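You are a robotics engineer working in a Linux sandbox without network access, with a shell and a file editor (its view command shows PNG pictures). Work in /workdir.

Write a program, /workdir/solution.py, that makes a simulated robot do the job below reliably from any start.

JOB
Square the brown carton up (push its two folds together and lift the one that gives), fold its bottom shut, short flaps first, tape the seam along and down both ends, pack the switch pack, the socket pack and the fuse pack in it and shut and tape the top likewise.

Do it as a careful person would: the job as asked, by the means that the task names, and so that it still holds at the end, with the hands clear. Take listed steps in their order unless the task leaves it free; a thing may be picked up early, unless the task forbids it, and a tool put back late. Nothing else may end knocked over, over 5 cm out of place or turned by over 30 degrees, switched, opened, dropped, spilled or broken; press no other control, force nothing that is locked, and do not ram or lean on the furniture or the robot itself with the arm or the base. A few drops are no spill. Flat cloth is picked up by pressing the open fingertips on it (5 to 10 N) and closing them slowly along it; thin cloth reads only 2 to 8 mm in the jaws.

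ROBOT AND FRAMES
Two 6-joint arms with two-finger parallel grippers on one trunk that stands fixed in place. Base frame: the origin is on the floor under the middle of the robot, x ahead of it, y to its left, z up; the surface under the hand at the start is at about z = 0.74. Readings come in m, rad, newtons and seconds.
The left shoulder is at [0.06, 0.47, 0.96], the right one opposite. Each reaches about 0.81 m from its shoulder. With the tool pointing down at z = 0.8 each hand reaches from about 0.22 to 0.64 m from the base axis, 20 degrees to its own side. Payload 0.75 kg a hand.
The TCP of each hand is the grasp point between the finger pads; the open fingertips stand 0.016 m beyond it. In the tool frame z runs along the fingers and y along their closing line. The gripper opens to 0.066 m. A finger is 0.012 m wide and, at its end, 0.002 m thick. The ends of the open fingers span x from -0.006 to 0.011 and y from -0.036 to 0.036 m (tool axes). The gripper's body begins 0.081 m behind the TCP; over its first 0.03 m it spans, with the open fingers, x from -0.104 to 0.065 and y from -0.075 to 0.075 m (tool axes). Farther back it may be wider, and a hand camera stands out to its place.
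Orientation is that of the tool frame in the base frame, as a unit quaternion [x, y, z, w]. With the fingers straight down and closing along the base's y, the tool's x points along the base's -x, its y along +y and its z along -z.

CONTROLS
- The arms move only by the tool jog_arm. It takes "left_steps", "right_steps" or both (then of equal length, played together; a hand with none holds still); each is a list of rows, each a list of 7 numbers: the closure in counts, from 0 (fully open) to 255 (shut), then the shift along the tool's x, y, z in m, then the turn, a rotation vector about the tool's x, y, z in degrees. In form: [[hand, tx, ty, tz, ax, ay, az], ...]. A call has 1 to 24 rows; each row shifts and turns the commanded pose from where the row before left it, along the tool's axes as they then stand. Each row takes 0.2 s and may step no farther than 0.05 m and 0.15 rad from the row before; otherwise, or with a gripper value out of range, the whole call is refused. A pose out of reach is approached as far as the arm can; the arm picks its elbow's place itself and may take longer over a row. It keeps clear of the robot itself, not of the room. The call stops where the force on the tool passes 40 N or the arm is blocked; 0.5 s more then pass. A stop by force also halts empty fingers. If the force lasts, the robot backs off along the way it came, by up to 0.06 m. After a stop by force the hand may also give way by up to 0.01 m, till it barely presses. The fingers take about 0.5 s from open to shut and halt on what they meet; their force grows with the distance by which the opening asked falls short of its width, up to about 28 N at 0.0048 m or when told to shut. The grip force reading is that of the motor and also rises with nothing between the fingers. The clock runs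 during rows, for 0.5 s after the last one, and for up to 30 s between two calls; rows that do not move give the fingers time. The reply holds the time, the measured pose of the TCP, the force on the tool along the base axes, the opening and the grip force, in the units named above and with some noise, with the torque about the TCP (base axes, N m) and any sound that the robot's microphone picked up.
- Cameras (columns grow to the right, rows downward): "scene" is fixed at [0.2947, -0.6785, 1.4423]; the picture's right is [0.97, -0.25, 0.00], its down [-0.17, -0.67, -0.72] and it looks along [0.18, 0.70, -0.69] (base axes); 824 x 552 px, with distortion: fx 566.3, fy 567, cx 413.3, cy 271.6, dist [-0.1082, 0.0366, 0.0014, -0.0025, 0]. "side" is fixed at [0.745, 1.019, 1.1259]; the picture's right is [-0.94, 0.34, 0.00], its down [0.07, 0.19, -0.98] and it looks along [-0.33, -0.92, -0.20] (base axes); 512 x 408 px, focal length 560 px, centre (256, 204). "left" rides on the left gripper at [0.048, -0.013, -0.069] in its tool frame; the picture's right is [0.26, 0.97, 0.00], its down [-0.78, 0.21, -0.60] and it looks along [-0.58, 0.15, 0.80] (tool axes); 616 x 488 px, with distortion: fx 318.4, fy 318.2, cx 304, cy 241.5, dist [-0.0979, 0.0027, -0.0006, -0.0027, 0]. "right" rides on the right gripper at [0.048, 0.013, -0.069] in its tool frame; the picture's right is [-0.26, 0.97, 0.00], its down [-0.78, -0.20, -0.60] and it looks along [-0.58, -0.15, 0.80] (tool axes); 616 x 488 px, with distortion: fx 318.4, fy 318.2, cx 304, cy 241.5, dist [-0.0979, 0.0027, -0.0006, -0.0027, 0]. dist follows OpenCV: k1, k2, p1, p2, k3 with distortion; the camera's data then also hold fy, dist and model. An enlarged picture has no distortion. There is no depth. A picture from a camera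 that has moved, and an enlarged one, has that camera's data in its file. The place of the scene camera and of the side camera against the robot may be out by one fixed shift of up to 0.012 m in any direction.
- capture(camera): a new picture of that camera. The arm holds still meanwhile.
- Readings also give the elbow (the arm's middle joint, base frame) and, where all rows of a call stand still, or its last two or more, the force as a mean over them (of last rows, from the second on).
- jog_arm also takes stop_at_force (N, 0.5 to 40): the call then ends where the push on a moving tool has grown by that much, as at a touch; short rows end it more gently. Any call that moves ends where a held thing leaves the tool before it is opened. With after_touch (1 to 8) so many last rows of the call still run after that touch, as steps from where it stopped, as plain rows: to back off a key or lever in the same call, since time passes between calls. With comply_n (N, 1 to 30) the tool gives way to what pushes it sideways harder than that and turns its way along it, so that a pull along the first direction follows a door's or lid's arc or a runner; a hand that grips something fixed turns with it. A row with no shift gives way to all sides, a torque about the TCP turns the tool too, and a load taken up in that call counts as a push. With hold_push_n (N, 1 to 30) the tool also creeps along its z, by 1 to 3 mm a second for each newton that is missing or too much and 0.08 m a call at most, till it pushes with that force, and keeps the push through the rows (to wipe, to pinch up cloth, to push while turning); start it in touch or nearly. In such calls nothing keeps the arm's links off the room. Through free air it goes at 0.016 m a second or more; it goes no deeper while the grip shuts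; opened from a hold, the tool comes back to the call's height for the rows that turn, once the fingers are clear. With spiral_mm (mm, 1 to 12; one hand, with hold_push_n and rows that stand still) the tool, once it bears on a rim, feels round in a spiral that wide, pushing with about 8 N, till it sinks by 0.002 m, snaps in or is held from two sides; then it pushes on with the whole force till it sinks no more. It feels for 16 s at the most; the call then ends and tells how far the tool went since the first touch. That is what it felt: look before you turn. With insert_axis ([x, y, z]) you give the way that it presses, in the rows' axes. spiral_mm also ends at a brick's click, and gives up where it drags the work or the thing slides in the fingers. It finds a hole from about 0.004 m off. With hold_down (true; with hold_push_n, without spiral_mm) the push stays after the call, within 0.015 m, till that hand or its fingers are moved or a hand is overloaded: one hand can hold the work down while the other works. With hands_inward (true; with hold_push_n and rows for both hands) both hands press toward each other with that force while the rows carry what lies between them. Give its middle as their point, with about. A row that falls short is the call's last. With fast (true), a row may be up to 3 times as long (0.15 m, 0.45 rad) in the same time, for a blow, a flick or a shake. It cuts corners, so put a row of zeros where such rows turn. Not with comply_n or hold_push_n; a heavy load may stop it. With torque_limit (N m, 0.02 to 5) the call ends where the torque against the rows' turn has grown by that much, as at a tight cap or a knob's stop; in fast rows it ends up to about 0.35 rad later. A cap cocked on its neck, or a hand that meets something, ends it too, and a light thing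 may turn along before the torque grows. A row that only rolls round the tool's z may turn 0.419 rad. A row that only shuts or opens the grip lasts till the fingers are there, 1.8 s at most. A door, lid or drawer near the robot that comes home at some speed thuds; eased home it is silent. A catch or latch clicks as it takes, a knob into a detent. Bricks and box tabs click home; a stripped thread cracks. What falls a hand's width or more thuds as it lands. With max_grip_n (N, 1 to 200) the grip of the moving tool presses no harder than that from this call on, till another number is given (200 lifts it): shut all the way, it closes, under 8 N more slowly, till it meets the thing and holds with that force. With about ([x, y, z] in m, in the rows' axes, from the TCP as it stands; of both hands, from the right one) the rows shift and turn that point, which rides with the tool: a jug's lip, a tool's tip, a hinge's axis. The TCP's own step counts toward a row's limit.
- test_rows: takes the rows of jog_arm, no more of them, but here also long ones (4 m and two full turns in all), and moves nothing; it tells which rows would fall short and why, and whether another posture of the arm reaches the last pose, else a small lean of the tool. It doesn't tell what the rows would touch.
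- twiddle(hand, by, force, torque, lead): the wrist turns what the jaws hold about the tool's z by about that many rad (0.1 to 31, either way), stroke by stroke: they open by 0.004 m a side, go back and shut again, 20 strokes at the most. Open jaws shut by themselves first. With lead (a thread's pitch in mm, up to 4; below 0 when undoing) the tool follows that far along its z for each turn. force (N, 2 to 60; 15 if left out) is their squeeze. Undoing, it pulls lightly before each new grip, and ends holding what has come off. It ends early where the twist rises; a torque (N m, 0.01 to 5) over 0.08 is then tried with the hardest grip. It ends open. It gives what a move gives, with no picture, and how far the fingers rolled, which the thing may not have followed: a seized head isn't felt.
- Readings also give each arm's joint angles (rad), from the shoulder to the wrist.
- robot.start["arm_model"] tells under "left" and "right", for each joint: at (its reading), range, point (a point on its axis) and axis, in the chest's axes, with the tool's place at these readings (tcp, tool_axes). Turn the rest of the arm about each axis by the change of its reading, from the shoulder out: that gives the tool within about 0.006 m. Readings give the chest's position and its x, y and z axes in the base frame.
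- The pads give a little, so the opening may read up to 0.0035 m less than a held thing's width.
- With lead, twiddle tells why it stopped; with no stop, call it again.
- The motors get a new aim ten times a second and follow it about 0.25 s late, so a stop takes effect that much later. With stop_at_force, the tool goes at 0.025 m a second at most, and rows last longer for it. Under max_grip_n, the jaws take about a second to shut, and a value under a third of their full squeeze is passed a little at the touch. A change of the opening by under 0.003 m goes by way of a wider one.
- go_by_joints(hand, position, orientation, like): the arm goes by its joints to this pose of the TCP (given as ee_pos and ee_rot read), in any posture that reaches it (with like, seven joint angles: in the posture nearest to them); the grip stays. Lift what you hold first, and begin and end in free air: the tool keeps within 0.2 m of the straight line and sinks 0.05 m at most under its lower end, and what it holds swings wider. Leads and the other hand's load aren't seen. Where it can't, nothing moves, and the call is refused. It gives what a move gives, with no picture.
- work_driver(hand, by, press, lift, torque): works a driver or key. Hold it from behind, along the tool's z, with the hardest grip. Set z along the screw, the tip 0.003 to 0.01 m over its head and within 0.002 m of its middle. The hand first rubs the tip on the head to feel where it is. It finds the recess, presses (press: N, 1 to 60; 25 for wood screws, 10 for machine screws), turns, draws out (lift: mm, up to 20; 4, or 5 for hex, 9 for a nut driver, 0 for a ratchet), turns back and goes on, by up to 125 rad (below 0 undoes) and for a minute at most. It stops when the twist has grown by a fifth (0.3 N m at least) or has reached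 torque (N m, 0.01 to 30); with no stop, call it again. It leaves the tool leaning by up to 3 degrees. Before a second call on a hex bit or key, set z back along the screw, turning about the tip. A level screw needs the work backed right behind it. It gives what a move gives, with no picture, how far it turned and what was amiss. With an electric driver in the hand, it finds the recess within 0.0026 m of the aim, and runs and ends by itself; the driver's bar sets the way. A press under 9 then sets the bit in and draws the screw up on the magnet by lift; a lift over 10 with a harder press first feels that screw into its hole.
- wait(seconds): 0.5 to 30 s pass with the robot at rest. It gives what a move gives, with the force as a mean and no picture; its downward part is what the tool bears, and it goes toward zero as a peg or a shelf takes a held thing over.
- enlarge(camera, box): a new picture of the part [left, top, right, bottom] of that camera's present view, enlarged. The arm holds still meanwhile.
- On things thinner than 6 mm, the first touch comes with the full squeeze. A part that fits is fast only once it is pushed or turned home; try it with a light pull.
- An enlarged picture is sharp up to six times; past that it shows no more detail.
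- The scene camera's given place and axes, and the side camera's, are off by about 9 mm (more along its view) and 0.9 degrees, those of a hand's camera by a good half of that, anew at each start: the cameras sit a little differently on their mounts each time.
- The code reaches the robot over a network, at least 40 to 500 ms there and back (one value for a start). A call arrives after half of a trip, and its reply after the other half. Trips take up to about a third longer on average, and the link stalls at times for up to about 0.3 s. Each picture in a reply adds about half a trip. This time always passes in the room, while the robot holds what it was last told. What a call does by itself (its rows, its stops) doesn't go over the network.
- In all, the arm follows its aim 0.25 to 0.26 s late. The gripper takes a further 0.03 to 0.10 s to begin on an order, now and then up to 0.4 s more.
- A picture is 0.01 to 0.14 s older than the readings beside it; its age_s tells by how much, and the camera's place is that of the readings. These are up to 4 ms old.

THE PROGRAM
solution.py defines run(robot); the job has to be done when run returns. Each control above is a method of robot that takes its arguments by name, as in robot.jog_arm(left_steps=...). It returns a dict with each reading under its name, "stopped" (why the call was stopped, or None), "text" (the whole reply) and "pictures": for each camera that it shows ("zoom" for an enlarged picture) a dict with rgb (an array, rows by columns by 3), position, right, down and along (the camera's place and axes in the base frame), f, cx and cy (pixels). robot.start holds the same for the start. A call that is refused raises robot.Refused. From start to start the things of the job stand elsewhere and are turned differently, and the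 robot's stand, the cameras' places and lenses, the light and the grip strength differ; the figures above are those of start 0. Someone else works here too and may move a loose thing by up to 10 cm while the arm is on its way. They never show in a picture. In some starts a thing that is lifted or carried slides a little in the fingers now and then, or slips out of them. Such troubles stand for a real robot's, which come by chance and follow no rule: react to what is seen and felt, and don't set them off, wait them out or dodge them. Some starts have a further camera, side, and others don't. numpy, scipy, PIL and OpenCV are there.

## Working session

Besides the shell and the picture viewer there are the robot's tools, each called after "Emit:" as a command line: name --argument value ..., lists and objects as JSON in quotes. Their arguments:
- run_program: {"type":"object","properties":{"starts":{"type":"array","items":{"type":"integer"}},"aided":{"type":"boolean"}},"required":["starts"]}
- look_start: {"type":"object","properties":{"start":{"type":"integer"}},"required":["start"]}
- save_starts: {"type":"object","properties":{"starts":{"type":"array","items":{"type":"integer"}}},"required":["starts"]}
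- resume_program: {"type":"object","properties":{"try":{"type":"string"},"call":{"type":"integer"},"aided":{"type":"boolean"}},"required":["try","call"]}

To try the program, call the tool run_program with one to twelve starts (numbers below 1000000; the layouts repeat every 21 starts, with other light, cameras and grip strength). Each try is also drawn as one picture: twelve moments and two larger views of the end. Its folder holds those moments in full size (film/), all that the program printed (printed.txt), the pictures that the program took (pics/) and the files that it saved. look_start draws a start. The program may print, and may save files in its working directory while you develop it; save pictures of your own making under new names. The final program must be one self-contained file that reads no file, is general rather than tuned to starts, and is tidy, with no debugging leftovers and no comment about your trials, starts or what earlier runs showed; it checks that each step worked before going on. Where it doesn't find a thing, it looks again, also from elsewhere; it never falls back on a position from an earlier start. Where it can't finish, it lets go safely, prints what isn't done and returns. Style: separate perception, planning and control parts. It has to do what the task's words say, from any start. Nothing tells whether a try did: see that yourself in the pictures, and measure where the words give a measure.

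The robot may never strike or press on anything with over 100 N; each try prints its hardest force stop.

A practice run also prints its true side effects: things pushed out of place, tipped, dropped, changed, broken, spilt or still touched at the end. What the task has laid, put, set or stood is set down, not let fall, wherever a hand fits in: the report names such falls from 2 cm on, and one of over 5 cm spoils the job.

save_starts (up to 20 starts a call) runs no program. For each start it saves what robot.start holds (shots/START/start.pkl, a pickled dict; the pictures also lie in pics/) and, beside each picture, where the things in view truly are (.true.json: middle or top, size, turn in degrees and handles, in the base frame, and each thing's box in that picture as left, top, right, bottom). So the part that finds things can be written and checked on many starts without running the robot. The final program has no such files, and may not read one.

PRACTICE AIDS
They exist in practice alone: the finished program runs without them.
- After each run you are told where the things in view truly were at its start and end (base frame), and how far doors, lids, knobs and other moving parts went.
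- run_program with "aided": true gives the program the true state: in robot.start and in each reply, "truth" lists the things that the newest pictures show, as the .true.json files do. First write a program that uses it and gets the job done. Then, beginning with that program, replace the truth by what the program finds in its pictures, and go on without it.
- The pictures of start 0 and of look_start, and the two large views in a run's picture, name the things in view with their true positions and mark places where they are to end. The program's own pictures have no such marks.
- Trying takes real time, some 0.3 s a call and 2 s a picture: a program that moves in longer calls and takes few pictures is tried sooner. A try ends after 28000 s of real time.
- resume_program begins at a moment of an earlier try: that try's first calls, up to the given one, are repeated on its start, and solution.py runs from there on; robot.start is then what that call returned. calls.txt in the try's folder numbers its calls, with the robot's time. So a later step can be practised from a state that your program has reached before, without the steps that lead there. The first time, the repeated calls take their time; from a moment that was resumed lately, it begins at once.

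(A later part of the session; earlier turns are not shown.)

```bash
cd /workdir && cat src/p8_eyes.py; cat dev/aid.py
```

```text
# ======================================================================================
# Perception: finding the things
# ======================================================================================

WIDE_REACHES = (14, 10, 6, 4, 2.5)               # pixels within which edges are sought, round by round
# How far a held thing may sit off its grip: metres along its own axes and degrees about them.
PACK_PLAY, GUN_PLAY = vec(0.006, 0.003, 0.006, 2, 5, 2), vec(0.0005, 0.0004, 0.003, 0.5, 4, 0.2)

# Before the survey, everything low over the table or far out on it counts as taken.
UNSEEN = [block("unseen", (0.2, -0.8, 0.7), (1, 0.6, 0.86)), block("unseen", (0.66, -0.8, 0.7), (1, 0.6, 1.2))]


def leaflet_box(points):
    """The space that the slanted leaflet at the back of the table takes, from points seen on it."""
    points = points[(points[:, 2] > 0.79) & (points[:, 2] < 1.1) & (points[:, 0] > 0.55) & (np.abs(points[:, 1]) < 0.5)]
    if len(points) < 60:
        return block("leaflet", (0.7, -0.45, TABLE), (1, 0.4, 1.05))
    on = np.ones(len(points), bool)
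    for tolerance in (0.08, 0.03, 0.012, 0.006):
        middle = np.median(points[on], axis=0)
        normal = np.linalg.svd(points[on] - middle, full_matrices=False)[2][2]
        on = np.abs((points - middle) @ normal) < tolerance
    axes = frame(normal * np.sign(normal[0]), Z)
    across = np.percentile((points[on] - middle) @ axes[:, 0], (0.5, 99.5)) + (-0.03, 0.03)
    foot = (TABLE - middle[2]) / axes[2, 1]
    return block("leaflet", (across[0], foot, -0.003), (across[1], foot + 0.33, 0.1)).placed(middle, axes)


class Eyes:
    """Takes pictures with the hands' cameras and keeps the scene up to date from them."""

    def __init__(self, control, mover, scene):
        self.control, self.mover, self.planner, self.scene = control, mover, mover.planner, scene
        self.mounts = {hand: given_mount(control.reading, hand) for hand in HANDS}
        self.card = {hand: PLAIN_CARD for hand in HANDS}
        for hand in HANDS:
            control.arms[hand].camera = self.mounts[hand]

    def take(self, hand):
        control = self.control
        return View(control.capture(hand), hand, self.mounts[hand], control.arms,
                    {own: control.measured(own) for own in HANDS}, {own: control.width(own) for own in HANDS})

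    def maps(self, views, colour):
        return [colour_map(view, colour, self.card) for view in views]

    def spot(self, views, colour, height, boxes, yaws, step=0.004, taken=()):
        """The best place, away from the boxes `taken`, for a footprint of that colour and height: score, x, y, yaw."""
        plane = Plane(height, step)
        values = plane.mean(views, self.maps(views, colour))[0]
        for box in taken:
            values *= box.distance(plane.points) > 0.02
        return plane.best_match(values, boxes, yaws)

    def survey(self):
        """Look the table over, calibrate the arms by it and find everything."""
        self.scene.fixtures, views = UNSEEN, []
        for attempt in range(3):
            for hand in HANDS:
                self.mover.park(other(hand))
                for posture in SURVEY[hand]:
                    varied = np.array(posture) + attempt * vec(0.06, -0.04, 0, 0, -0.08, 0.25)
                    if self.mover.try_reach(hand, varied, hold=2):
                        views.append(self.take(hand))
            if self.study(views[-24:]):
                return
        raise Failure("not all of the things were found on the table")

    def study(self, views):
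        calibration = Calibration(views, self.mounts)
        found = [self.spot(views, "card", 0.75, [block("", (-0.185, -0.125, -1), (0.185, 0.125, 1))],
                           range(-140, -39, 4), 0.006)]
        self.learn_card(views, Carton(*found[0][1:]))
        found += [self.spot(views, name, TABLE + size[2], Pack(name, 0, 0, 0, size).boxes(), range(0, 180, 6))
                  for name, size in PACK_SIZES.items()]
        found.append(self.spot(views, "red", TABLE + 0.049, GUN_RED_PARTS, range(-180, 180, 4)))
        if min(score for score, *_ in found) < 0.3 or np.median(np.abs(calibration.misses())) > 1:
            return False
        count = len(calibration.values)

        def make(values):
            calibration.apply(values[:count])
            carton, *packs, gun = values[count:].reshape(-1, 3)
            self.scene.carton, self.scene.gun = Carton(*carton), Gun(*gun)
            self.scene.packs = {name: Pack(name, *place, size) for (name, size), place in zip(PACK_SIZES.items(), packs)}
            return self.scene.boxes(without=("unseen", "platform", "leaflet", "beyond"))

        values, support = fit_edges(make, np.r_[calibration.values, np.array(found)[:, 1:].ravel()],
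                                    np.r_[Calibration.SPREAD, [0.02, 0.02, 5] * len(found)], views, [],
                                    reaches=(10, 6, 4, 2.5), spacing=0.012,
                                    further=lambda trial: calibration.residuals(trial[:count]))
        make(values)
        calibration.adopt(values[:count])
        self.scene.table = self.table_top(views)
        right_edge = self.scene.table.corners()[:, 1].min()
        self.scene.fixtures = [leaflet_box(calibration.points()),
                               block("beyond", (0.6, -1.2, TABLE), (1.2, right_edge - 0.09, 1.1))]
        return support > 0.5

    def learn_card(self, views, carton):
        """Colours are judged against that of the carton, as each camera sees it."""
        points = np.array([[carton.at(along, carton.rise, height) for along in np.linspace(-0.14, 0.14, 15)]
                           for height in np.linspace(-0.1, 0.1, 11)])
        for hand in HANDS:
            seen = np.vstack([view.sample(view.rgb, view.project(points))[
                view.sample(view.free.astype(np.uint8), view.project(points)) > 0]
                for view in views if view.hand == hand])
            if len(seen) > 30:
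                self.card[hand] = np.median(tones(seen), axis=0)

    def table_top(self, views):
        """The table top, out to where its colour first changes on the near side, the right and the left."""
        plane, scene = Plane(TABLE), self.scene
        wood, weight = plane.mean(views, self.maps(views, "table"))
        light = plane.mean(views, [tones(view.rgb)[..., 2] - self.card[view.hand][2] for view in views])[0]
        things = [box for thing in (*scene.packs.values(), scene.gun) for box in thing.boxes()]
        bare = (weight > 0.2) & (np.min([box.distance(plane.points) for box in (*things, scene.carton.ground())], 0) > 0.015)
        corners = np.vstack([box.corners() for box in things])
        low, high = corners.min(0), corners.max(0)

        def edge(axis, sign, start):
            strip = bare & (plane.points[..., 1 - axis] > low[1 - axis]) & (plane.points[..., 1 - axis] < high[1 - axis])
            lines = np.round((plane.points[..., axis] - start) * sign / plane.step)
            usual = np.median(light[strip & (np.abs(lines + 8) < 8)])
            for k in range(1, 70):
                line = strip & (lines == k)
                if line.sum() < 8 or np.percentile(wood[line], 65) < 0.85 or abs(np.median(light[line]) - usual) > 0.15:
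                    break
            return start + sign * (k - 1) * plane.step

        return block("table", (edge(0, -1, low[0]), edge(1, -1, low[1]), -1), (1, edge(1, 1, high[1]), 2))

    def look(self, hands, target, distance, slope, earlier=(), side=None):
        """New views of the target, one from each of the hands, from other places than the earlier ones."""
        used = [view.position for view in earlier]
        for hand in hands:
            self.control.opening[hand] = OPEN
        for hand in sorted(hands, key=lambda own: np.linalg.norm(self.control.aimed(own)[0] - target)):
            for posture in self.planner.viewpoints(hand, target, distance, slope, used, side)[:60:20]:
                if self.mover.try_reach(hand, posture, hold=2):
                    arm = self.control.arms[hand]
                    used.append(arm.pose(posture, at=arm.camera[0])[0])
                    break
        return [self.take(hand) for hand in hands]

    def obstacles(self, without):
        """What may hide the thing of that name."""
        boxes = self.scene.boxes(without=(without, "leaflet", "beyond"))
        for hand, arm in self.control.arms.items():
            point, tool = self.control.pose(hand)
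            boxes += [Box(hand, point + tool @ (ball[:3] - TIP), tool, np.full(3, ball[3]))
                      for ball in arm.held if hand != without]
        return boxes

    def fit(self, make, starts, steps, spread, views, colour, name):
        """The values under which `make(values)` agrees with the views, and how well it does, from 0 to 1."""
        others, glossy = self.obstacles(name), name in PACK_SIZES
        outline = Outline(make, starts[0], views, self.maps(views, colour), others)
        rough = outline.best(starts, steps)
        tries = [(rough, WIDE_REACHES[2:]), (rough, WIDE_REACHES)] + [(start, WIDE_REACHES) for start in starts if glossy]
        fits = [fit_edges(make, start, spread, views, others, reaches) for start, reaches in tries]
        values, support = max(fits, key=lambda fit: fit[1] + glossy * outline.share(fit[0], glossy) / 2)
        return values, min(support, outline.share(values, glossy))

    def short_flap(self, carton, side, expected, views):
        """The carton with a short flap that leans into it, where its outline tells nothing, set by its edges."""
        def evidence(trial):
            solids = trial.boxes()
            flap = next(box for box in solids if box.name == f"carton upper flap {side}")
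            rim = flap.centre + (0.9 * flap.edges(0.008)[0] * flap.half) @ flap.axes.T
            astray = sum(view.sample(image, view.project(rim[None])).sum() for view, image in zip(views, surroundings))
            return edge_evidence(flap, solids, others, views) - astray - 0.15 * abs(trial.upper[side] - expected)

        others, flaps = self.obstacles("carton"), carton.upper
        surroundings = [(1 - card) * view.free for view, card in zip(views, self.maps(views, "carton"))]
        return max((replace(carton, upper=(*flaps[:side], angle, *flaps[side + 1:])) for angle in range(15, 100, 3)),
                   key=evidence)

    def find_carton(self, expected, likely=(), hands=HANDS, views=()):
        """Measure the carton's place and corner, and its upper flaps if other `likely` states are given."""
        count = 8 if likely and not expected.lying else 4

        def carton(values):
            upper = expected.upper if count == 4 else np.minimum(values[4:], 89)
            upper = (87, 87, *upper[2:]) if count == 8 and min(upper[2:]) > 25 else tuple(upper)
            return replace(expected, x=values[0], y=values[1], yaw=values[2], upper=upper,
                           corner=float(np.clip(values[3], 2, 140)))

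        self.scene.carton, views = expected, list(views)
        for attempt in range(3):
            while len(views) < 2 * (attempt + 1):
                views += self.look(hands, expected.centre + 0.03 * Z, 0.37 + 0.03 * attempt, 50, views)
            starts = [vec(own.x, own.y, own.yaw, own.corner, *own.upper)[:count] for own in (expected, *likely)]
            if attempt:
                starts += [starts[0] + np.r_[0.07 * heading(way)[:2], [0] * (count - 2)] for way in range(0, 360, 60)]
            values, quality = self.fit(lambda trial: carton(trial).boxes(), starts,
                                       vec(0.003, 0.003, 1.5, 2, 4, 4, 4, 4)[:count],
                                       vec(0.01, 0.01, 4, 5, 10, 10, 10, 10)[:count], views, "carton", "carton")
            if quality > 0.5:
                found = carton(values)
                for side in (0, 1):
                    if count == 8 and found.upper[side] > 20 and min(found.upper[2:]) <= 25:
                        found = self.short_flap(found, side, expected.upper[side], views)
                self.scene.carton = found
                return found
        raise Failure("the carton is not seen as it should be")

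    def find_lying(self, expected, name, hand):
        """Measure where a pack or the gun lies, from afar as well if it is not at its place."""
        def thing(values):
            return replace(expected, x=values[0], y=values[1], yaw=values[2])

        distance, slope, at_first_sight = (0.3, 65, 0.68) if name == "gun" else (0.24, 55, 0.8)
        footprint = GUN_RED_PARTS if name == "gun" else thing((0, 0, 0)).boxes()
        height = max(box.corners()[:, 2].max() for box in expected.boxes()) - 0.003
        taken = self.scene.fixtures + ([] if name == "gun" else [box.grown(0.015) for box in self.scene.gun.boxes()])
        views, guess = [], expected
        for attempt in range(5):
            views += self.look([hand], guess.centre, distance + 0.12 * (attempt % 2), slope, views)
            score, *place = self.spot(views, name, height, footprint, range(-180, 180, 6), taken=taken)
            starts = [vec(own.x, own.y, own.yaw) for own in dict.fromkeys((guess, expected, thing(place)))]
            values, quality = self.fit(lambda trial: thing(trial).boxes(), starts, vec(0.002, 0.002, 1.5),
                                       vec(0.01, 0.01, 4), views, name, name)
            quality *= gap(thing(values).centre[None], taken) > 0
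            if quality > (0.5 if attempt else at_first_sight):
                return thing(values)
            guess = thing(values) if quality > 0.5 else thing(place) if score > 0.25 else expected
        raise Failure(f"the {name} is not found")

    def find_pack(self, expected, hand="left"):
        self.scene.packs[expected.name] = expected
        self.scene.packs[expected.name] = self.find_lying(expected, expected.name, hand)
        return self.scene.packs[expected.name]

    def find_gun(self):
        self.scene.gun = self.find_lying(self.scene.gun, "gun", "right")
        return self.scene.gun

    def find_held(self, hand, grip, boxes, name, views):
        """Measure how a thing sits in a hand: it may have turned and slid between the pads. None if it is not seen."""
        point, tool = self.control.pose(hand)

        def seated(values):
            return Grip(grip.point + values[:3], from_rotvec(np.radians(values[3:])) @ grip.axes)

        def make(values):
            pose = seated(values).carried(point, tool)
            return [box.placed(*pose) for box in boxes]

        spread, others = GUN_PLAY if name == "gun" else PACK_PLAY, self.obstacles(hand)
        values, quality = fit_edges(make, np.zeros(6), spread, views, others, WIDE_REACHES)
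        if quality < 0.85:
            shifted = [fit_edges(make, sign * start, spread, views, others, WIDE_REACHES)
                       for start in np.diag(2.5 * spread)[::2] for sign in (1, -1)]
            if name != "gun":
                shifted.append(self.fit(make, [np.zeros(6)], spread / 3, spread, views, name, hand))
            values, quality = max([(values, quality + 0.05), *shifted], key=lambda result: result[1])
        return seated(values) if quality > 0.45 else None


# ---------------------------------------------------------------- development shim
import pickle, sys, time, traceback, base64, zlib
np.set_printoptions(precision=3, suppress=True, linewidth=200)
RESUME = None
LAST = 99
EXPERIMENT = None
TRUST = False
JOINTS = []
USUAL = []
LOG = open('log.txt', 'w')
def log(*a, show=False):
    print(*a, file=LOG, flush=True)
    if show: print(*a)
def f3(v, k=1000): return '(' + ' '.join('%.0f' % (k * x) for x in v) + ')'
class Spy:
    def __init__(s, robot):
        s.robot, s.start, s.Refused, s.n, s.truth, s.job = robot, robot.start, robot.Refused, 0, {}, None
        s.keep(robot.start)
    def keep(s, r):
        t = r.get('truth')
        if t:
            for x in (t['things'] if isinstance(t, dict) else t): s.truth[x['name']] = {**x, 'n': s.n}
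    def __getattr__(s, name):
        def call(**k):
            try: r = getattr(s.robot, name)(**k)
            except s.Refused as e:
                log('   refused', name, str(e)[:150]); raise
            s.n += 1; s.keep(r)
            names = [f.name + ':%d' % f.lineno if i == 0 else f.name for i, f in enumerate([f for f in traceback.extract_stack()[::-1] if hasattr(Job, f.name) or hasattr(Eyes, f.name)][:2])]
            o = '%d t%.0f %s %s' % (s.n, r.get('time', 0), name[:4], '<'.join(names))
            if 'left_ee_pos' in r and name != 'capture':
                c = s.job.control; keep = c.reading; c.reading = r
                for h in HANDS:
                    if h + '_steps' in k or k.get('hand') == h or name == 'wait':
                        JOINTS.append((h, c.measured(h), c.command[h], r[h + '_contact_force'], r[h + '_ft_torque'], s.n))
                        o += ' %s%d%s F%s w%.0f' % (h[0].upper(), len(k.get(h + '_steps', [])), f3(c.pose(h)[0]), f3(r[h + '_contact_force'], 1), 1000 * r[h + '_grip_width'])
                c.reading = keep
                if 'right wall' in ' '.join(s.truth): o += ' | ' + brief(s)
            o += ''.join(' ' + l.strip() for l in r.get('text', '').splitlines() if 'heard:' in l)
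            log(o)
            if name == 'jog_arm' and not r.get('stopped') and not r['text'].startswith(USUAL[0] if USUAL else '\0'):
                log('   TEXT', r['text'][:400].replace('\n', ' / '))
                if not USUAL: USUAL.append(r['text'][:4])
            if r.get('stopped'): log('%d %s STOP %s' % (s.n, names, r['stopped'][:110]), show=True)
            return r
        return call
def true_pose(spy):
    T = lambda k: spy.truth.get('brown carton ' + k, {'n': -1})
    fresh = lambda names: max(names, key=lambda k: T(k).get('n', 0))
    wall = fresh(['right wall', 'left wall', 'back wall']); h = unit(-np.array(T(wall)['axis']))
    a = 180 - T(wall)['now'] if wall == 'back wall' else T(wall)['now']
    flap = fresh(['front bottom flap', 'front top flap', 'back bottom flap', 'back top flap'])
    u = np.array(T(flap)['axis']) * (-1 if flap in ('front bottom flap', 'back top flap') else 1); u = unit(u - h * (u @ h)); w = np.cross(u, h)
    k = Carton(0, 0, 0, corner=a); m = k.wall({'right wall': 1, 'left wall': 0, 'back wall': 3}[wall])[0]
    return np.array(T(wall)['centre']) - m[0] * u - m[1] * w, u, h, a
def true_carton(spy):
    c, u, h, a = true_pose(spy); F = lambda m, sides: tuple(spy.truth.get(f'brown carton {k} {m} flap', {}).get('now', 0) for k in sides.split())
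    yaw = math.degrees(math.atan2(u[1], u[0]))
    if h[2] > .7: return Carton(c[0], c[1], yaw, False, 180 - a, F('top', 'left right back front'), F('bottom', 'left right back front'))
    return Carton(c[0], c[1], yaw, h[2] > -.7, a, F('bottom', 'left right front back'), F('top', 'left right front back'))
def brief(spy):
    try:
        c, u, h, a = true_pose(spy); k = true_carton(spy)
        return '%s y%.0f h%.0f u%.0f c%.0f %s' % (f3(c), k.yaw, math.degrees(math.asin(np.clip(h[2], -1, 1))), math.degrees(math.asin(u[2])), k.corner, f3(k.upper, 1))
    except KeyError: return '?'
def plain(x):
    if isinstance(x, Grip): return ('Grip', x.point, x.axes)
    if isinstance(x, Box): return (type(x).__name__, x.name, x.centre, x.axes, x.half)
    if isinstance(x, (Carton, Pack, Gun, Scene)): return (type(x).__name__, *[plain(v) for v in x.__dict__.values()])
    if isinstance(x, dict): return {k: plain(v) for k, v in x.items()}
    if isinstance(x, list): return [plain(v) for v in x]
    return x
def unplain(x):
    if isinstance(x, tuple) and x and isinstance(x[0], str) and x[0] in ('Grip', 'Box', 'Drum', 'Carton', 'Pack', 'Gun', 'Scene'): return globals()[x[0]](*[unplain(v) for v in x[1:]])
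    if isinstance(x, dict): return {k: unplain(v) for k, v in x.items()}
    if isinstance(x, list): return [unplain(v) for v in x]
    return x
def arm_state(arms): return {h: (a.offsets, a.seat, a.camera, a.held) for h, a in arms.items()}
RealEyes = Eyes
class Eyes(RealEyes):
    shift = np.zeros(3); taken = []; count = 0
    @property
    def spy(s): return s.control.robot
    def moved(s, t):
        p = turn(Z, s.shift[2]) @ vec(t.x - .45, t.y + .1, 0) + vec(.45 + s.shift[0], s.shift[1] - .1, 0)
        return replace(t, x=p[0], y=p[1], yaw=t.yaw + s.shift[2])
    def true(s, like):
        T = s.spy.truth
        if isinstance(like, Carton): return s.moved(true_carton(s.spy))
        if isinstance(like, Gun): t = T['red tape gun']; return s.moved(Gun(*t['handles'][0][:2], t['yaw']))
        t = T[like.name]; return s.moved(Pack(like.name, *t['centre'][:2], t['yaw'], like.size, t['foot_top_z'][0]))
    def take(s, hand):
        v = super().take(hand); s.taken.append(v); return v
    def fit(s, *a):
        r = super().fit(*a); s.quality.append(round(float(r[1]), 2)); return r
    def record(s, kind, args, f, views=()):
        s.taken, s.quality, before, t = list(views), [], plain(s.scene), time.process_time()
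        try: got = f()
        except Failure as e: got = None; err = e
        s.count += 1
        pickle.dump(dict(kind=kind, args=plain(list(args)), scene=before, arms=arm_state(s.control.arms), card=s.card, mounts=s.mounts, truth=s.spy.truth, shift=s.shift, got=plain(got),
            poses={h: s.control.pose(h) for h in HANDS},
            views=[(cv2.imencode('.png', v.rgb)[1], v.hand, v.f, v.middle, v.postures, v.openings) for v in s.taken]), open('see%03d_%s.pkl' % (s.spy.n, kind), 'wb'))
        s.note = '%d see %s n%d q%s %.0fs' % (s.spy.n, kind, len(s.taken), s.quality, time.process_time() - t)
        return got
    def judge(s, got, like):
        if not s.spy.truth:
            log(s.note, got and (f3((got.x, got.y)) + ' %.1f' % got.yaw + (' c%.0f %s' % (got.corner, f3(got.upper, 1)) if isinstance(got, Carton) else '')), show=not got)
            if got is None: raise Failure('not seen')
            return got
        t = s.true(like)
        if got is None:
            log(s.note, 'FAILED', show=True)
            if TRUST: raise Failure('not seen')
            return t
        d = [got.x - t.x, got.y - t.y]; dy = wrap(got.yaw - t.yaw, 180 if isinstance(t, Pack) else 360); o = f3(d) + ' %.1f' % dy
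        bad = np.hypot(*d) > .006 or abs(dy) > 3
        if isinstance(t, Carton):
            e = np.array(got.upper) - t.upper; o += ' c%.0f %s' % (got.corner - t.corner, f3(e, 1)); bad |= abs(got.corner - t.corner) > 5 or np.abs(e).max() > 12
        log(s.note, 'err', o, 'BAD' if bad else '', show=bad)
        return t if bad and not TRUST else got
    def survey(s):
        s.record('survey', (), super().survey)
        S = s.scene
        if s.spy.truth:
            s.spy.capture(camera='scene')
            things = [S.carton, S.gun, *S.packs.values()]
            def err(sh):
                s.shift = sh; return np.array([[k.x - s.true(k).x, k.y - s.true(k).y] for k in things]).ravel()
            s.shift = least_squares(err, np.zeros(3), x_scale=[.01, .01, 1]).x
            log(s.note, 'shift', s.shift, 'err', f3(err(s.shift)), f3([wrap(k.yaw - s.true(k).yaw, 180) for k in things], 1), show=True)
    def find_carton(s, expected, likely=(), hands=HANDS, views=()):
        got = s.record('carton', (expected, list(likely)), lambda: RealEyes.find_carton(s, expected, likely, hands, views), views)
        s.scene.carton = s.judge(got, expected); return s.scene.carton
    def find_lying(s, expected, *a):
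        return s.judge(s.record('lying', (expected, *a), lambda: RealEyes.find_lying(s, expected, *a)), expected)
    def find_held(s, hand, grip, boxes, colour, views):
        got = s.record('held', (hand, grip, boxes, colour), lambda: RealEyes.find_held(s, hand, grip, boxes, colour, views), views)
        o = 'none' if got is None else f3(grip.axes.T @ (got.point - grip.point)) + f3(np.degrees(to_rotvec(grip.axes.T @ got.axes)), 1)
        if s.spy.truth and colour != 'gun':
            for g in (grip, got or grip):
                c = g.carried(*s.control.pose(hand))[0]; t = s.true(Pack(colour, 0, 0, 0, (0, 0, 0))); o += ' err' + f3([c[0] - t.x, c[1] - t.y, c[2] - s.spy.truth[colour]['centre'][2]])
        log(s.note, o, show=got is None); return got
RealRoller = Roller
class Roller(RealRoller):
    def truly(s):
        spy = s.control.robot
        if not spy.truth: return ''
        t = spy.truth['red tape gun']; h = np.array(t['handles'][0]); d = unit(np.array(t['centre']) - h); A = s.grip.carried(*s.control.pose('right'))[1]
        A = turn(Z, -spy.job.eyes.shift[2]) @ A; A = from_rotvec(np.cross(unit(A @ vec(.0933, .0173, 0)), d)) @ A; k = true_carton(spy); B = k.axes.T @ A
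        return 'true%s%s p%.0f axle%s' % ('' if t['n'] == spy.n else '?', f3((h + A @ ROLLER - k.at(0, 0, SHUT)) @ k.axes), np.degrees(np.arctan2(-B[2, 0], B[0, 0])), f3(B[::2, 2], 57))
    def roll(s, way, *a, **k):
        n = []
        if way is TAPING['beside']: RIPS.clear(); s.lat = []
        for w in way:
            n += super().roll([w], *a, **k); t = s.truly(); log('     roller', w, f3(s.place()), t, 'give', f3(s.give), 'aside %.0f' % (1000 * s.aside))
            if t.startswith('true(') and a: s.lat.append(int(t.split()[1]))
        RIPS.append(''.join(x[0] for x in n))
        if way is TAPING['cut']: log('  strip', '|'.join(RIPS), f3(s.give), 'lateral', min(s.lat, default=0), max(s.lat, default=0), show=True)
        return n
    def lift_off(s): log('  SNAG', sys.exc_info()[1], '|'.join(RIPS), f3(s.place()), f3(s.give), s.truly(), show=True); super().lift_off()
RIPS = []
def run(robot):
    global given_mount
    spy = Spy(robot); first = 0; t0 = time.time()
    if RESUME:
        st = pickle.loads(zlib.decompress(base64.b64decode(RESUME))); given_mount = lambda r, h: st['mounts'][h]
        spy.n = st['n'] + 1; spy.start = robot.wait(seconds=0.5); spy.keep(spy.start)
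    job = spy.job = Job(spy)
    if RESUME:
        first = st['k']; spy.truth = {**st['truth'], **spy.truth} if spy.truth else {}
        for h in HANDS: a = job.arms[h]; a.offsets, a.seat, a.camera, _ = st['arms'][h]; job.control.take_over(h)
        job.scene.__dict__.update(unplain(st['scene']).__dict__); job.work = unplain(st['work']); job.control.opening.update(st['opening'])
        job.eyes.card, job.eyes.shift, job.eyes.mounts = st['card'], st['shift'], st['mounts']; job.control.command.update(st['command'])
    try:
        for k, (name, step) in list(enumerate(job.steps()))[first:LAST + 1]:
            pickle.dump(dict(k=k, n=spy.n, truth=spy.truth, arms=arm_state(job.arms), scene=plain(job.scene), work=plain(job.work), opening=job.control.opening, command=job.control.command,
                             card=job.eyes.card, shift=job.eyes.shift, mounts=job.eyes.mounts), open('state%d.pkl' % k, 'wb'))
            log('== %d %s @%d %.0fs %s' % (k, name, spy.n, time.time() - t0, brief(spy) if spy.truth else ''), show=True)
            (EXPERIMENT(job, spy) if EXPERIMENT else step())
    except Exception as e:
        log('TROUBLE', repr(e), [(f.name, f.lineno) for f in traceback.extract_tb(e.__traceback__)][1:], show=True)
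    log('end @%d %s' % (spy.n, brief(spy) if spy.truth else ''), show=True)
    pickle.dump(JOINTS, open('joints.pkl', 'wb'))
    if not EXPERIMENT: job.withdraw()
```

View /workdir/runs/080_start23/film.png

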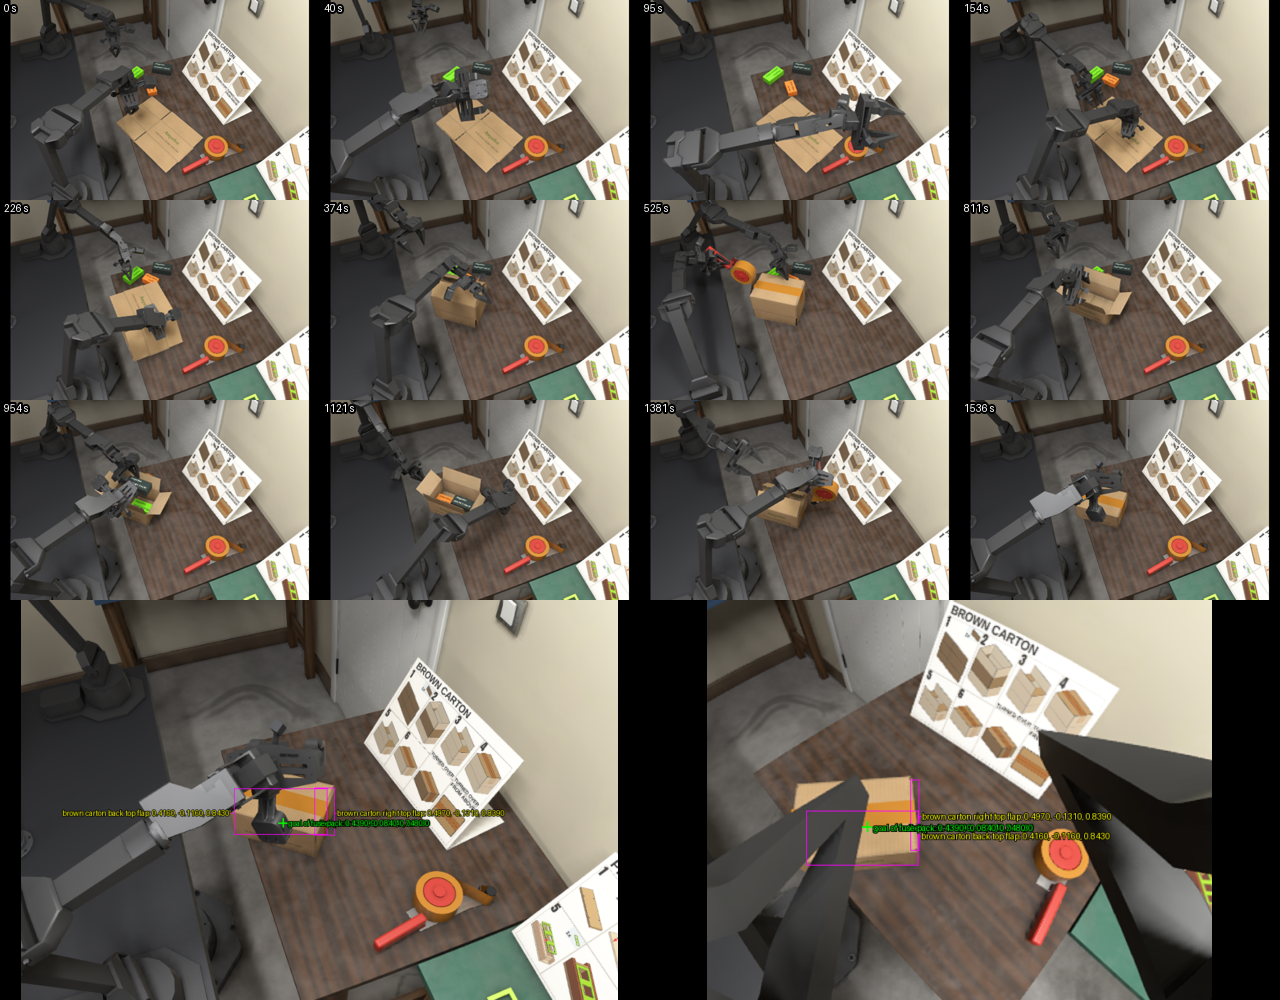

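```bash
cd /workdir && grep -n "== 11" -A32 runs/080_start23/log.txt | cut -c1-190; cat dev/rl.sh; dev/rl.sh 080_start23 | tail -42; awk 'length>120{print FILENAME": "FNR": "length}' src/*.py
```

```text
299:== 11 tape the top @493 301s (408 -56 792) y-47 h90 u-0 c91 (88 88 51 52)
300-494 t1266 jog_ begin:2133<carry L19(315 54 907) F(2 -0 2) w0 | (408 -56 792) y-47 h90 u-0 c91 (88 88 51 52)
301-495 t1272 jog_ begin:2133<carry R24(519 -74 1045) F(-10 -4 -1) w66 | (408 -56 792) y-47 h90 u-0 c91 (88 88 51 52)
302-496 t1274 jog_ begin:2133<carry R6(520 -162 911) F(2 1 3) w66 | (408 -56 792) y-47 h90 u-0 c91 (88 88 51 52)
303-497 t1276 jog_ carry:2315<set_straight L7(324 42 789) F(-3 3 5) w0 R7(509 -152 791) F(-9 -3 5) w66 | (408 -56 792) y-47 h90 u-0 c91 (88 88 51 52)
304-498 t1278 jog_ carry:2316<set_straight L5(335 29 788) F(-4 7 4) w0 R5(497 -140 788) F(10 3 -7) w66 | (408 -56 792) y-47 h90 u-0 c91 (88 88 51 52)
305-499 t1280 jog_ carry:2317<set_straight L5(335 28 788) F(-8 7 2) w0 R5(497 -140 788) F(10 -2 -4) w66 | (408 -57 792) y-47 h90 u-0 c91 (88 88 51 52)
306-500 t1282 jog_ carry:2318<set_straight L5(352 -13 827) F(-7 12 4) w0 R5(529 -162 829) F(-9 -5 2) w66 | (430 -90 808) y-43 h81 u-9 c91 (88 88 51 52)
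307-501 t1284 jog_ carry:2319<set_straight L7(349 -19 792) F(-9 11 9) w0 R7(535 -161 798) F(-1 -5 8) w65 | (432 -94 792) y-41 h90 u-0 c91 (88 88 51 52)
308-502 t1286 jog_ carry:2321<set_straight L3(338 -6 785) F(3 -7 -6) w0 R3(544 -173 791) F(-13 -2 4) w65 | (431 -94 792) y-41 h90 u-0 c91 (88 88 51 52)
309-503 t1288 jog_ carry:2322<set_straight L8(325 6 917) F(3 -5 -4) w0 R8(556 -183 917) F(-2 0 -5) w65 | (431 -94 792) y-41 h90 u-0 c91 (88 88 51 52)
310-504 t1292 jog_ look:1948<find_carton L16(259 -32 1016) F(1 -3 -2) w66 | (431 -94 792) y-41 h90 u-0 c91 (88 88 51 52)
311-505 t1295 jog_ look:1948<find_carton R8(526 -257 1024) F(12 2 2) w65 | (431 -94 792) y-41 h90 u0 c91 (88 88 51 52)
312-506 t0 capt take:1849<take
313-507 t0 capt take:1849<take
314-507 see carton n2 q[0.87] 1s err (-1 -1) -0.4 c-0 (-0 -0 1 0) 
315-508 t1302 jog_ begin:2133<carry L14(326 2 908) F(-0 -0 2) w0 | (431 -94 792) y-41 h90 u-0 c91 (88 88 51 52)
316-509 t1305 jog_ begin:2133<carry R7(552 -191 913) F(-12 -2 2) w65 | (431 -94 792) y-41 h90 u-0 c91 (88 88 51 52)
317-510 t1307 jog_ carry:2315<set_straight L7(337 -9 789) F(-2 5 5) w0 R7(542 -181 792) F(-12 -3 4) w65 | (431 -94 792) y-41 h90 u-0 c91 (88 88 51 52)
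318-511 t1309 jog_ carry:2316<set_straight L5(349 -21 788) F(-6 9 5) w0 R5(529 -170 788) F(13 1 -7) w66 | (432 -95 792) y-41 h90 u-0 c91 (88 88 51 52)
319-512 t1311 jog_ carry:2317<set_straight L5(349 -22 788) F(-7 7 2) w0 R5(529 -170 788) F(5 -3 -3) w66 | (432 -95 792) y-41 h90 u-0 c91 (88 88 51 52)
320-513 t1313 jog_ carry:2318<set_straight L4(350 -13 823) F(-4 2 -6) w0 R4(529 -163 827) F(-10 -7 2) w66 | (434 -88 827) y-41 h89 u1 c91 (88 88 51 52)
321-514 t1315 jog_ carry:2319<set_straight L7(352 -14 792) F(-11 15 11) w0 R7(535 -161 795) F(-6 -8 8) w65 | (439 -84 792) y-38 h90 u-0 c91 (88 88 50 52)
322-515 t1316 jog_ carry:2321<set_straight L3(338 -5 788) F(4 -7 -6) w0 R3(543 -172 791) F(-10 -3 4) w66 | (440 -85 792) y-38 h90 u-0 c91 (88 88 50 52)
323-516 t1319 jog_ carry:2322<set_straight L8(323 6 919) F(1 -0 -6) w0 R8(558 -184 917) F(-2 0 -4) w66 | (440 -85 792) y-38 h90 u-0 c91 (88 88 50 52)
324-517 t1323 jog_ look:1948<find_carton L16(259 -33 1015) F(1 -1 -5) w66 | (440 -85 792) y-38 h90 u-0 c91 (88 88 50 52)
325-518 t1326 jog_ look:1948<find_carton R9(526 -259 1024) F(12 2 2) w66 | (440 -85 792) y-38 h90 u0 c91 (88 88 50 52)
326-519 t0 capt take:1849<take
327-520 t0 capt take:1849<take
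328-520 see carton n2 q[0.88] 1s err (-2 -0) -0.3 c-0 (-0 -0 1 1) 
329-521 t1331 jog_ look:1948<find_lying R10(524 -537 959) F(9 -2 1) w66 | (438 -86 792) y-38 h90 u-0 c91 (88 88 50 52)
330-522 t0 capt take:1849<take
331-522 see lying n1 q[0.71] 1s err (-0 -1) 0.4 
#!/bin/bash
# roller log of a run: goal, believed place, true place, pitch, give, aside, sounds
grep -h "roller\|run_strip\|see held\|SNAG\|strip " /workdir/runs/$1*/log.txt | python3 -c "
import sys,re
h=''
for l in sys.stdin:
    if 'run_strip' in l and 'jog_' in l: m=re.search(r'R\d+\(.*?\) F(\(.*?\))',l); h+=(' F'+m[1] if m else '')+(' '+l.split('heard:')[1].strip() if 'heard:' in l else '')
    elif 'roller' in l: print(re.sub(r'axle\(.*?\) ','',l.strip()[7:]).replace('0.','.'),h); h=''
    else: print(l.strip()[:120])
"
335 see held n2 q[] 0s (2 -1 -4)(-1 -0 1) err(-3 2 1) err(-0 -0 -1)
374 see held n2 q[0.47] 0s (0 -1 1)(-3 -7 2) err(1 -1 4) err(2 -1 3)
414 see held n2 q[] 0s (-2 2 1)(-1 1 -1) err(-3 1 -1) err(-0 1 0)
537 see held n2 q[] 0s (1 -0 -1)(0 11 0)
(.147, -.049, 87) (149 -2 -48) true(147 -1 -45) p87 give (0 0 0) aside -5  F(-2 -2 -3)
(.147, -.049, 87) (147 -4 -51) true(146 -3 -49) p87 give (0 0 0) aside -5  F(13 6 -2)
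(.106, -.049, 88) (126 -7 -53) true(125 -8 -51) p85 give (1 0 0) aside -3  F(15 5 -4)
(.097, -.049, 90) (126 -4 -52) true(126 -3 -52) p82 give (16 0 0) aside -0  F(-10 -7 -7) F(16 3 -3) rip F(17 2 -4) snap, rip
(.098, -.043, 89) (126 -6 -48) true(124 -6 -47) p82 give (17 0 0) aside 1  F(14 1 -6) snap, rip
(.098, -.035, 88) (126 -5 -41) true(127 -5 -40) p80 give (17 0 0) aside 2  F(5 -3 -10)
(.098, -.022, 87) (126 -5 -27) true(127 -5 -27) p79 give (17 0 0) aside 3  F(4 -4 -10) rip
(.098, -.011, 86) (126 -4 -17) true(127 -4 -16) p78 give (17 0 0) aside 3  F(4 -2 -10) rip
(.094, .002, 85) (112 0 3) true(122 2 4) p78 give (7 0 0) aside -1  F(6 -0 -4)
(.096, .011, 85) (105 -1 10) true(113 -1 11) p79 give (7 0 0) aside -3  F(1 -0 -7)
(.098, .018, 85) (99 -3 13) true(91 -4 13) p85 give (7 0 0) aside -4  F(0 0 -10)
(.097, .005, 83) (100 3 12) true(90 1 13) p83 give (7 0 0) aside -8  F(11 6 2) rip
(.082, .003, 77) (88 -0 12) true(79 -1 13) p76 give (7 0 0) aside -11  F(9 6 3)
(.068, .003, 72) (73 -3 12) true(62 -3 12) p72 give (7 0 0) aside -12  F(9 8 1) rip
(.05, .002, 70) (56 -6 12) true(47 -8 13) p69 give (7 0 0) aside -10  F(7 6 2) rip
(.028, .002, 70) (36 -4 12) true(26 -6 12) p69 give (7 0 1) aside -11  F(-5 -9 -2) rip
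(0, .001, 65) (8 -4 12) true(0 -6 13) p63 give (7 0 0) aside -11  F(-4 -8 -0) rip
(-.03, 0, 60) (-22 -3 12) true(-31 -6 12) p58 give (7 0 1) aside -12  F(-2 -10 0) rip, rip
(-.06, -.001, 52) (-51 -6 12) true(-58 -9 11) p50 give (7 0 2) aside -11  F(-1 -11 -0) rip, rip
(-.09, -.002, 45) (-81 -6 12) true(-88 -9 11) p43 give (7 0 3) aside -9  F(0 -13 0) rip
(-.107, -.002, 42) (-97 -4 11) true(-101 -9 12) p39 give (7 0 3) aside -10  F(1 -14 -1) rip
568 t1456 go_b hold_carton:2564<run_strip L0(494 -53 922) F(-11 9 -1) w0 | (439 -85 792) y-38 h90 u-0 c91 (90 90 90 90)
(-.121, 0, 40) (-119 -10 2) true(-129 -14 -1) p40 give (7 0 3) aside -6  F(1 -16 -5)
(-.14, -.007, 37) (-139 -6 -6) true(-151 -11 -10) p38 give (7 0 3) aside -4  F(1 -19 -5)
(-.112, -.007, 36) (-126 -5 -14) true(-129 -7 -17) p40 give (-10 0 -5) aside -3  F(-1 19 -5) F(-2 18 -7) F(-3 19 -6)
(-.105, -.007, 35) (-126 -5 -16) true(-127 -5 -20) p42 give (-14 0 -8) aside -3  F(-4 17 -5) F(-5 20 -7) rip
(-.105, -.012, 35) (-126 -4 -18) true(-129 -4 -23) p42 give (-15 0 -8) aside -3  F(-4 8 -1)
(-.105, -.017, 35) (-126 -2 -19) true(-128 -3 -24) p42 give (-15 0 -8) aside -4  F(-4 5 -1)
(-.105, -.022, 35) (-126 -3 -24) true(-128 -2 -29) p42 give (-15 0 -8) aside -5  F(-3 2 -0)
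(-.105, -.027, 35) (-126 -4 -29) true(-129 -3 -34) p42 give (-15 0 -8) aside -4  F(-4 4 -1)
(-.105, -.032, 35) (-126 -4 -33) true(-129 -3 -38) p42 give (-15 0 -8) aside -5  F(-5 4 -1)
(-.105, -.037, 35) (-126 -4 -38) true(-126 -4 -42) p42 give (-15 0 -8) aside -5  F(-4 5 1) rip
(-.105, -.042, 35) (-126 -4 -42) true(-128 -4 -47) p42 give (-15 0 -8) aside -5  F(-5 5 -1)
(-.105, -.047, 35) (-126 -3 -48) true(-129 -4 -53) p42 give (-15 0 -8) aside -5  F(-4 5 -0) snap, rip
(-.126, -.046, 60) (-129 -3 -50) true(-135 -2 -48) p66 give (-15 0 -8) aside -6  F(2 14 -6) snap
(-.16, -.04, 62) (-158 -6 -40) true(-163 -5 -38) p67 give (-15 0 -8) aside -5  F(-2 -14 -5)
(-.165, .07, 66) (-166 -2 69) true(-171 -0 73) p72 give (-15 0 -8) aside -6  F(-1 1 -3)
strip |rsrsrrr||rrrr|rrrrrr|r|||r||||||r||sr|s (-15 0 -8) lateral -9 1
src/p5_moves.py: 87: 124
src/p5_moves.py: 142: 124
src/p5_moves.py: 157: 121
src/p5_moves.py: 200: 125
src/p5_moves.py: 237: 122
src/p5_moves.py: 319: 122
src/p5_moves.py: 328: 121
src/p5_moves.py: 364: 121
src/p7_fitting.py: 32: 121
src/p8_eyes.py: 87: 121
src/p8_eyes.py: 119: 125
src/p8_eyes.py: 124: 121
src/p8_eyes.py: 162: 122
src/p9_job.py: 130: 126
src/p9_job.py: 154: 122
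src/p9_job.py: 161: 128
```

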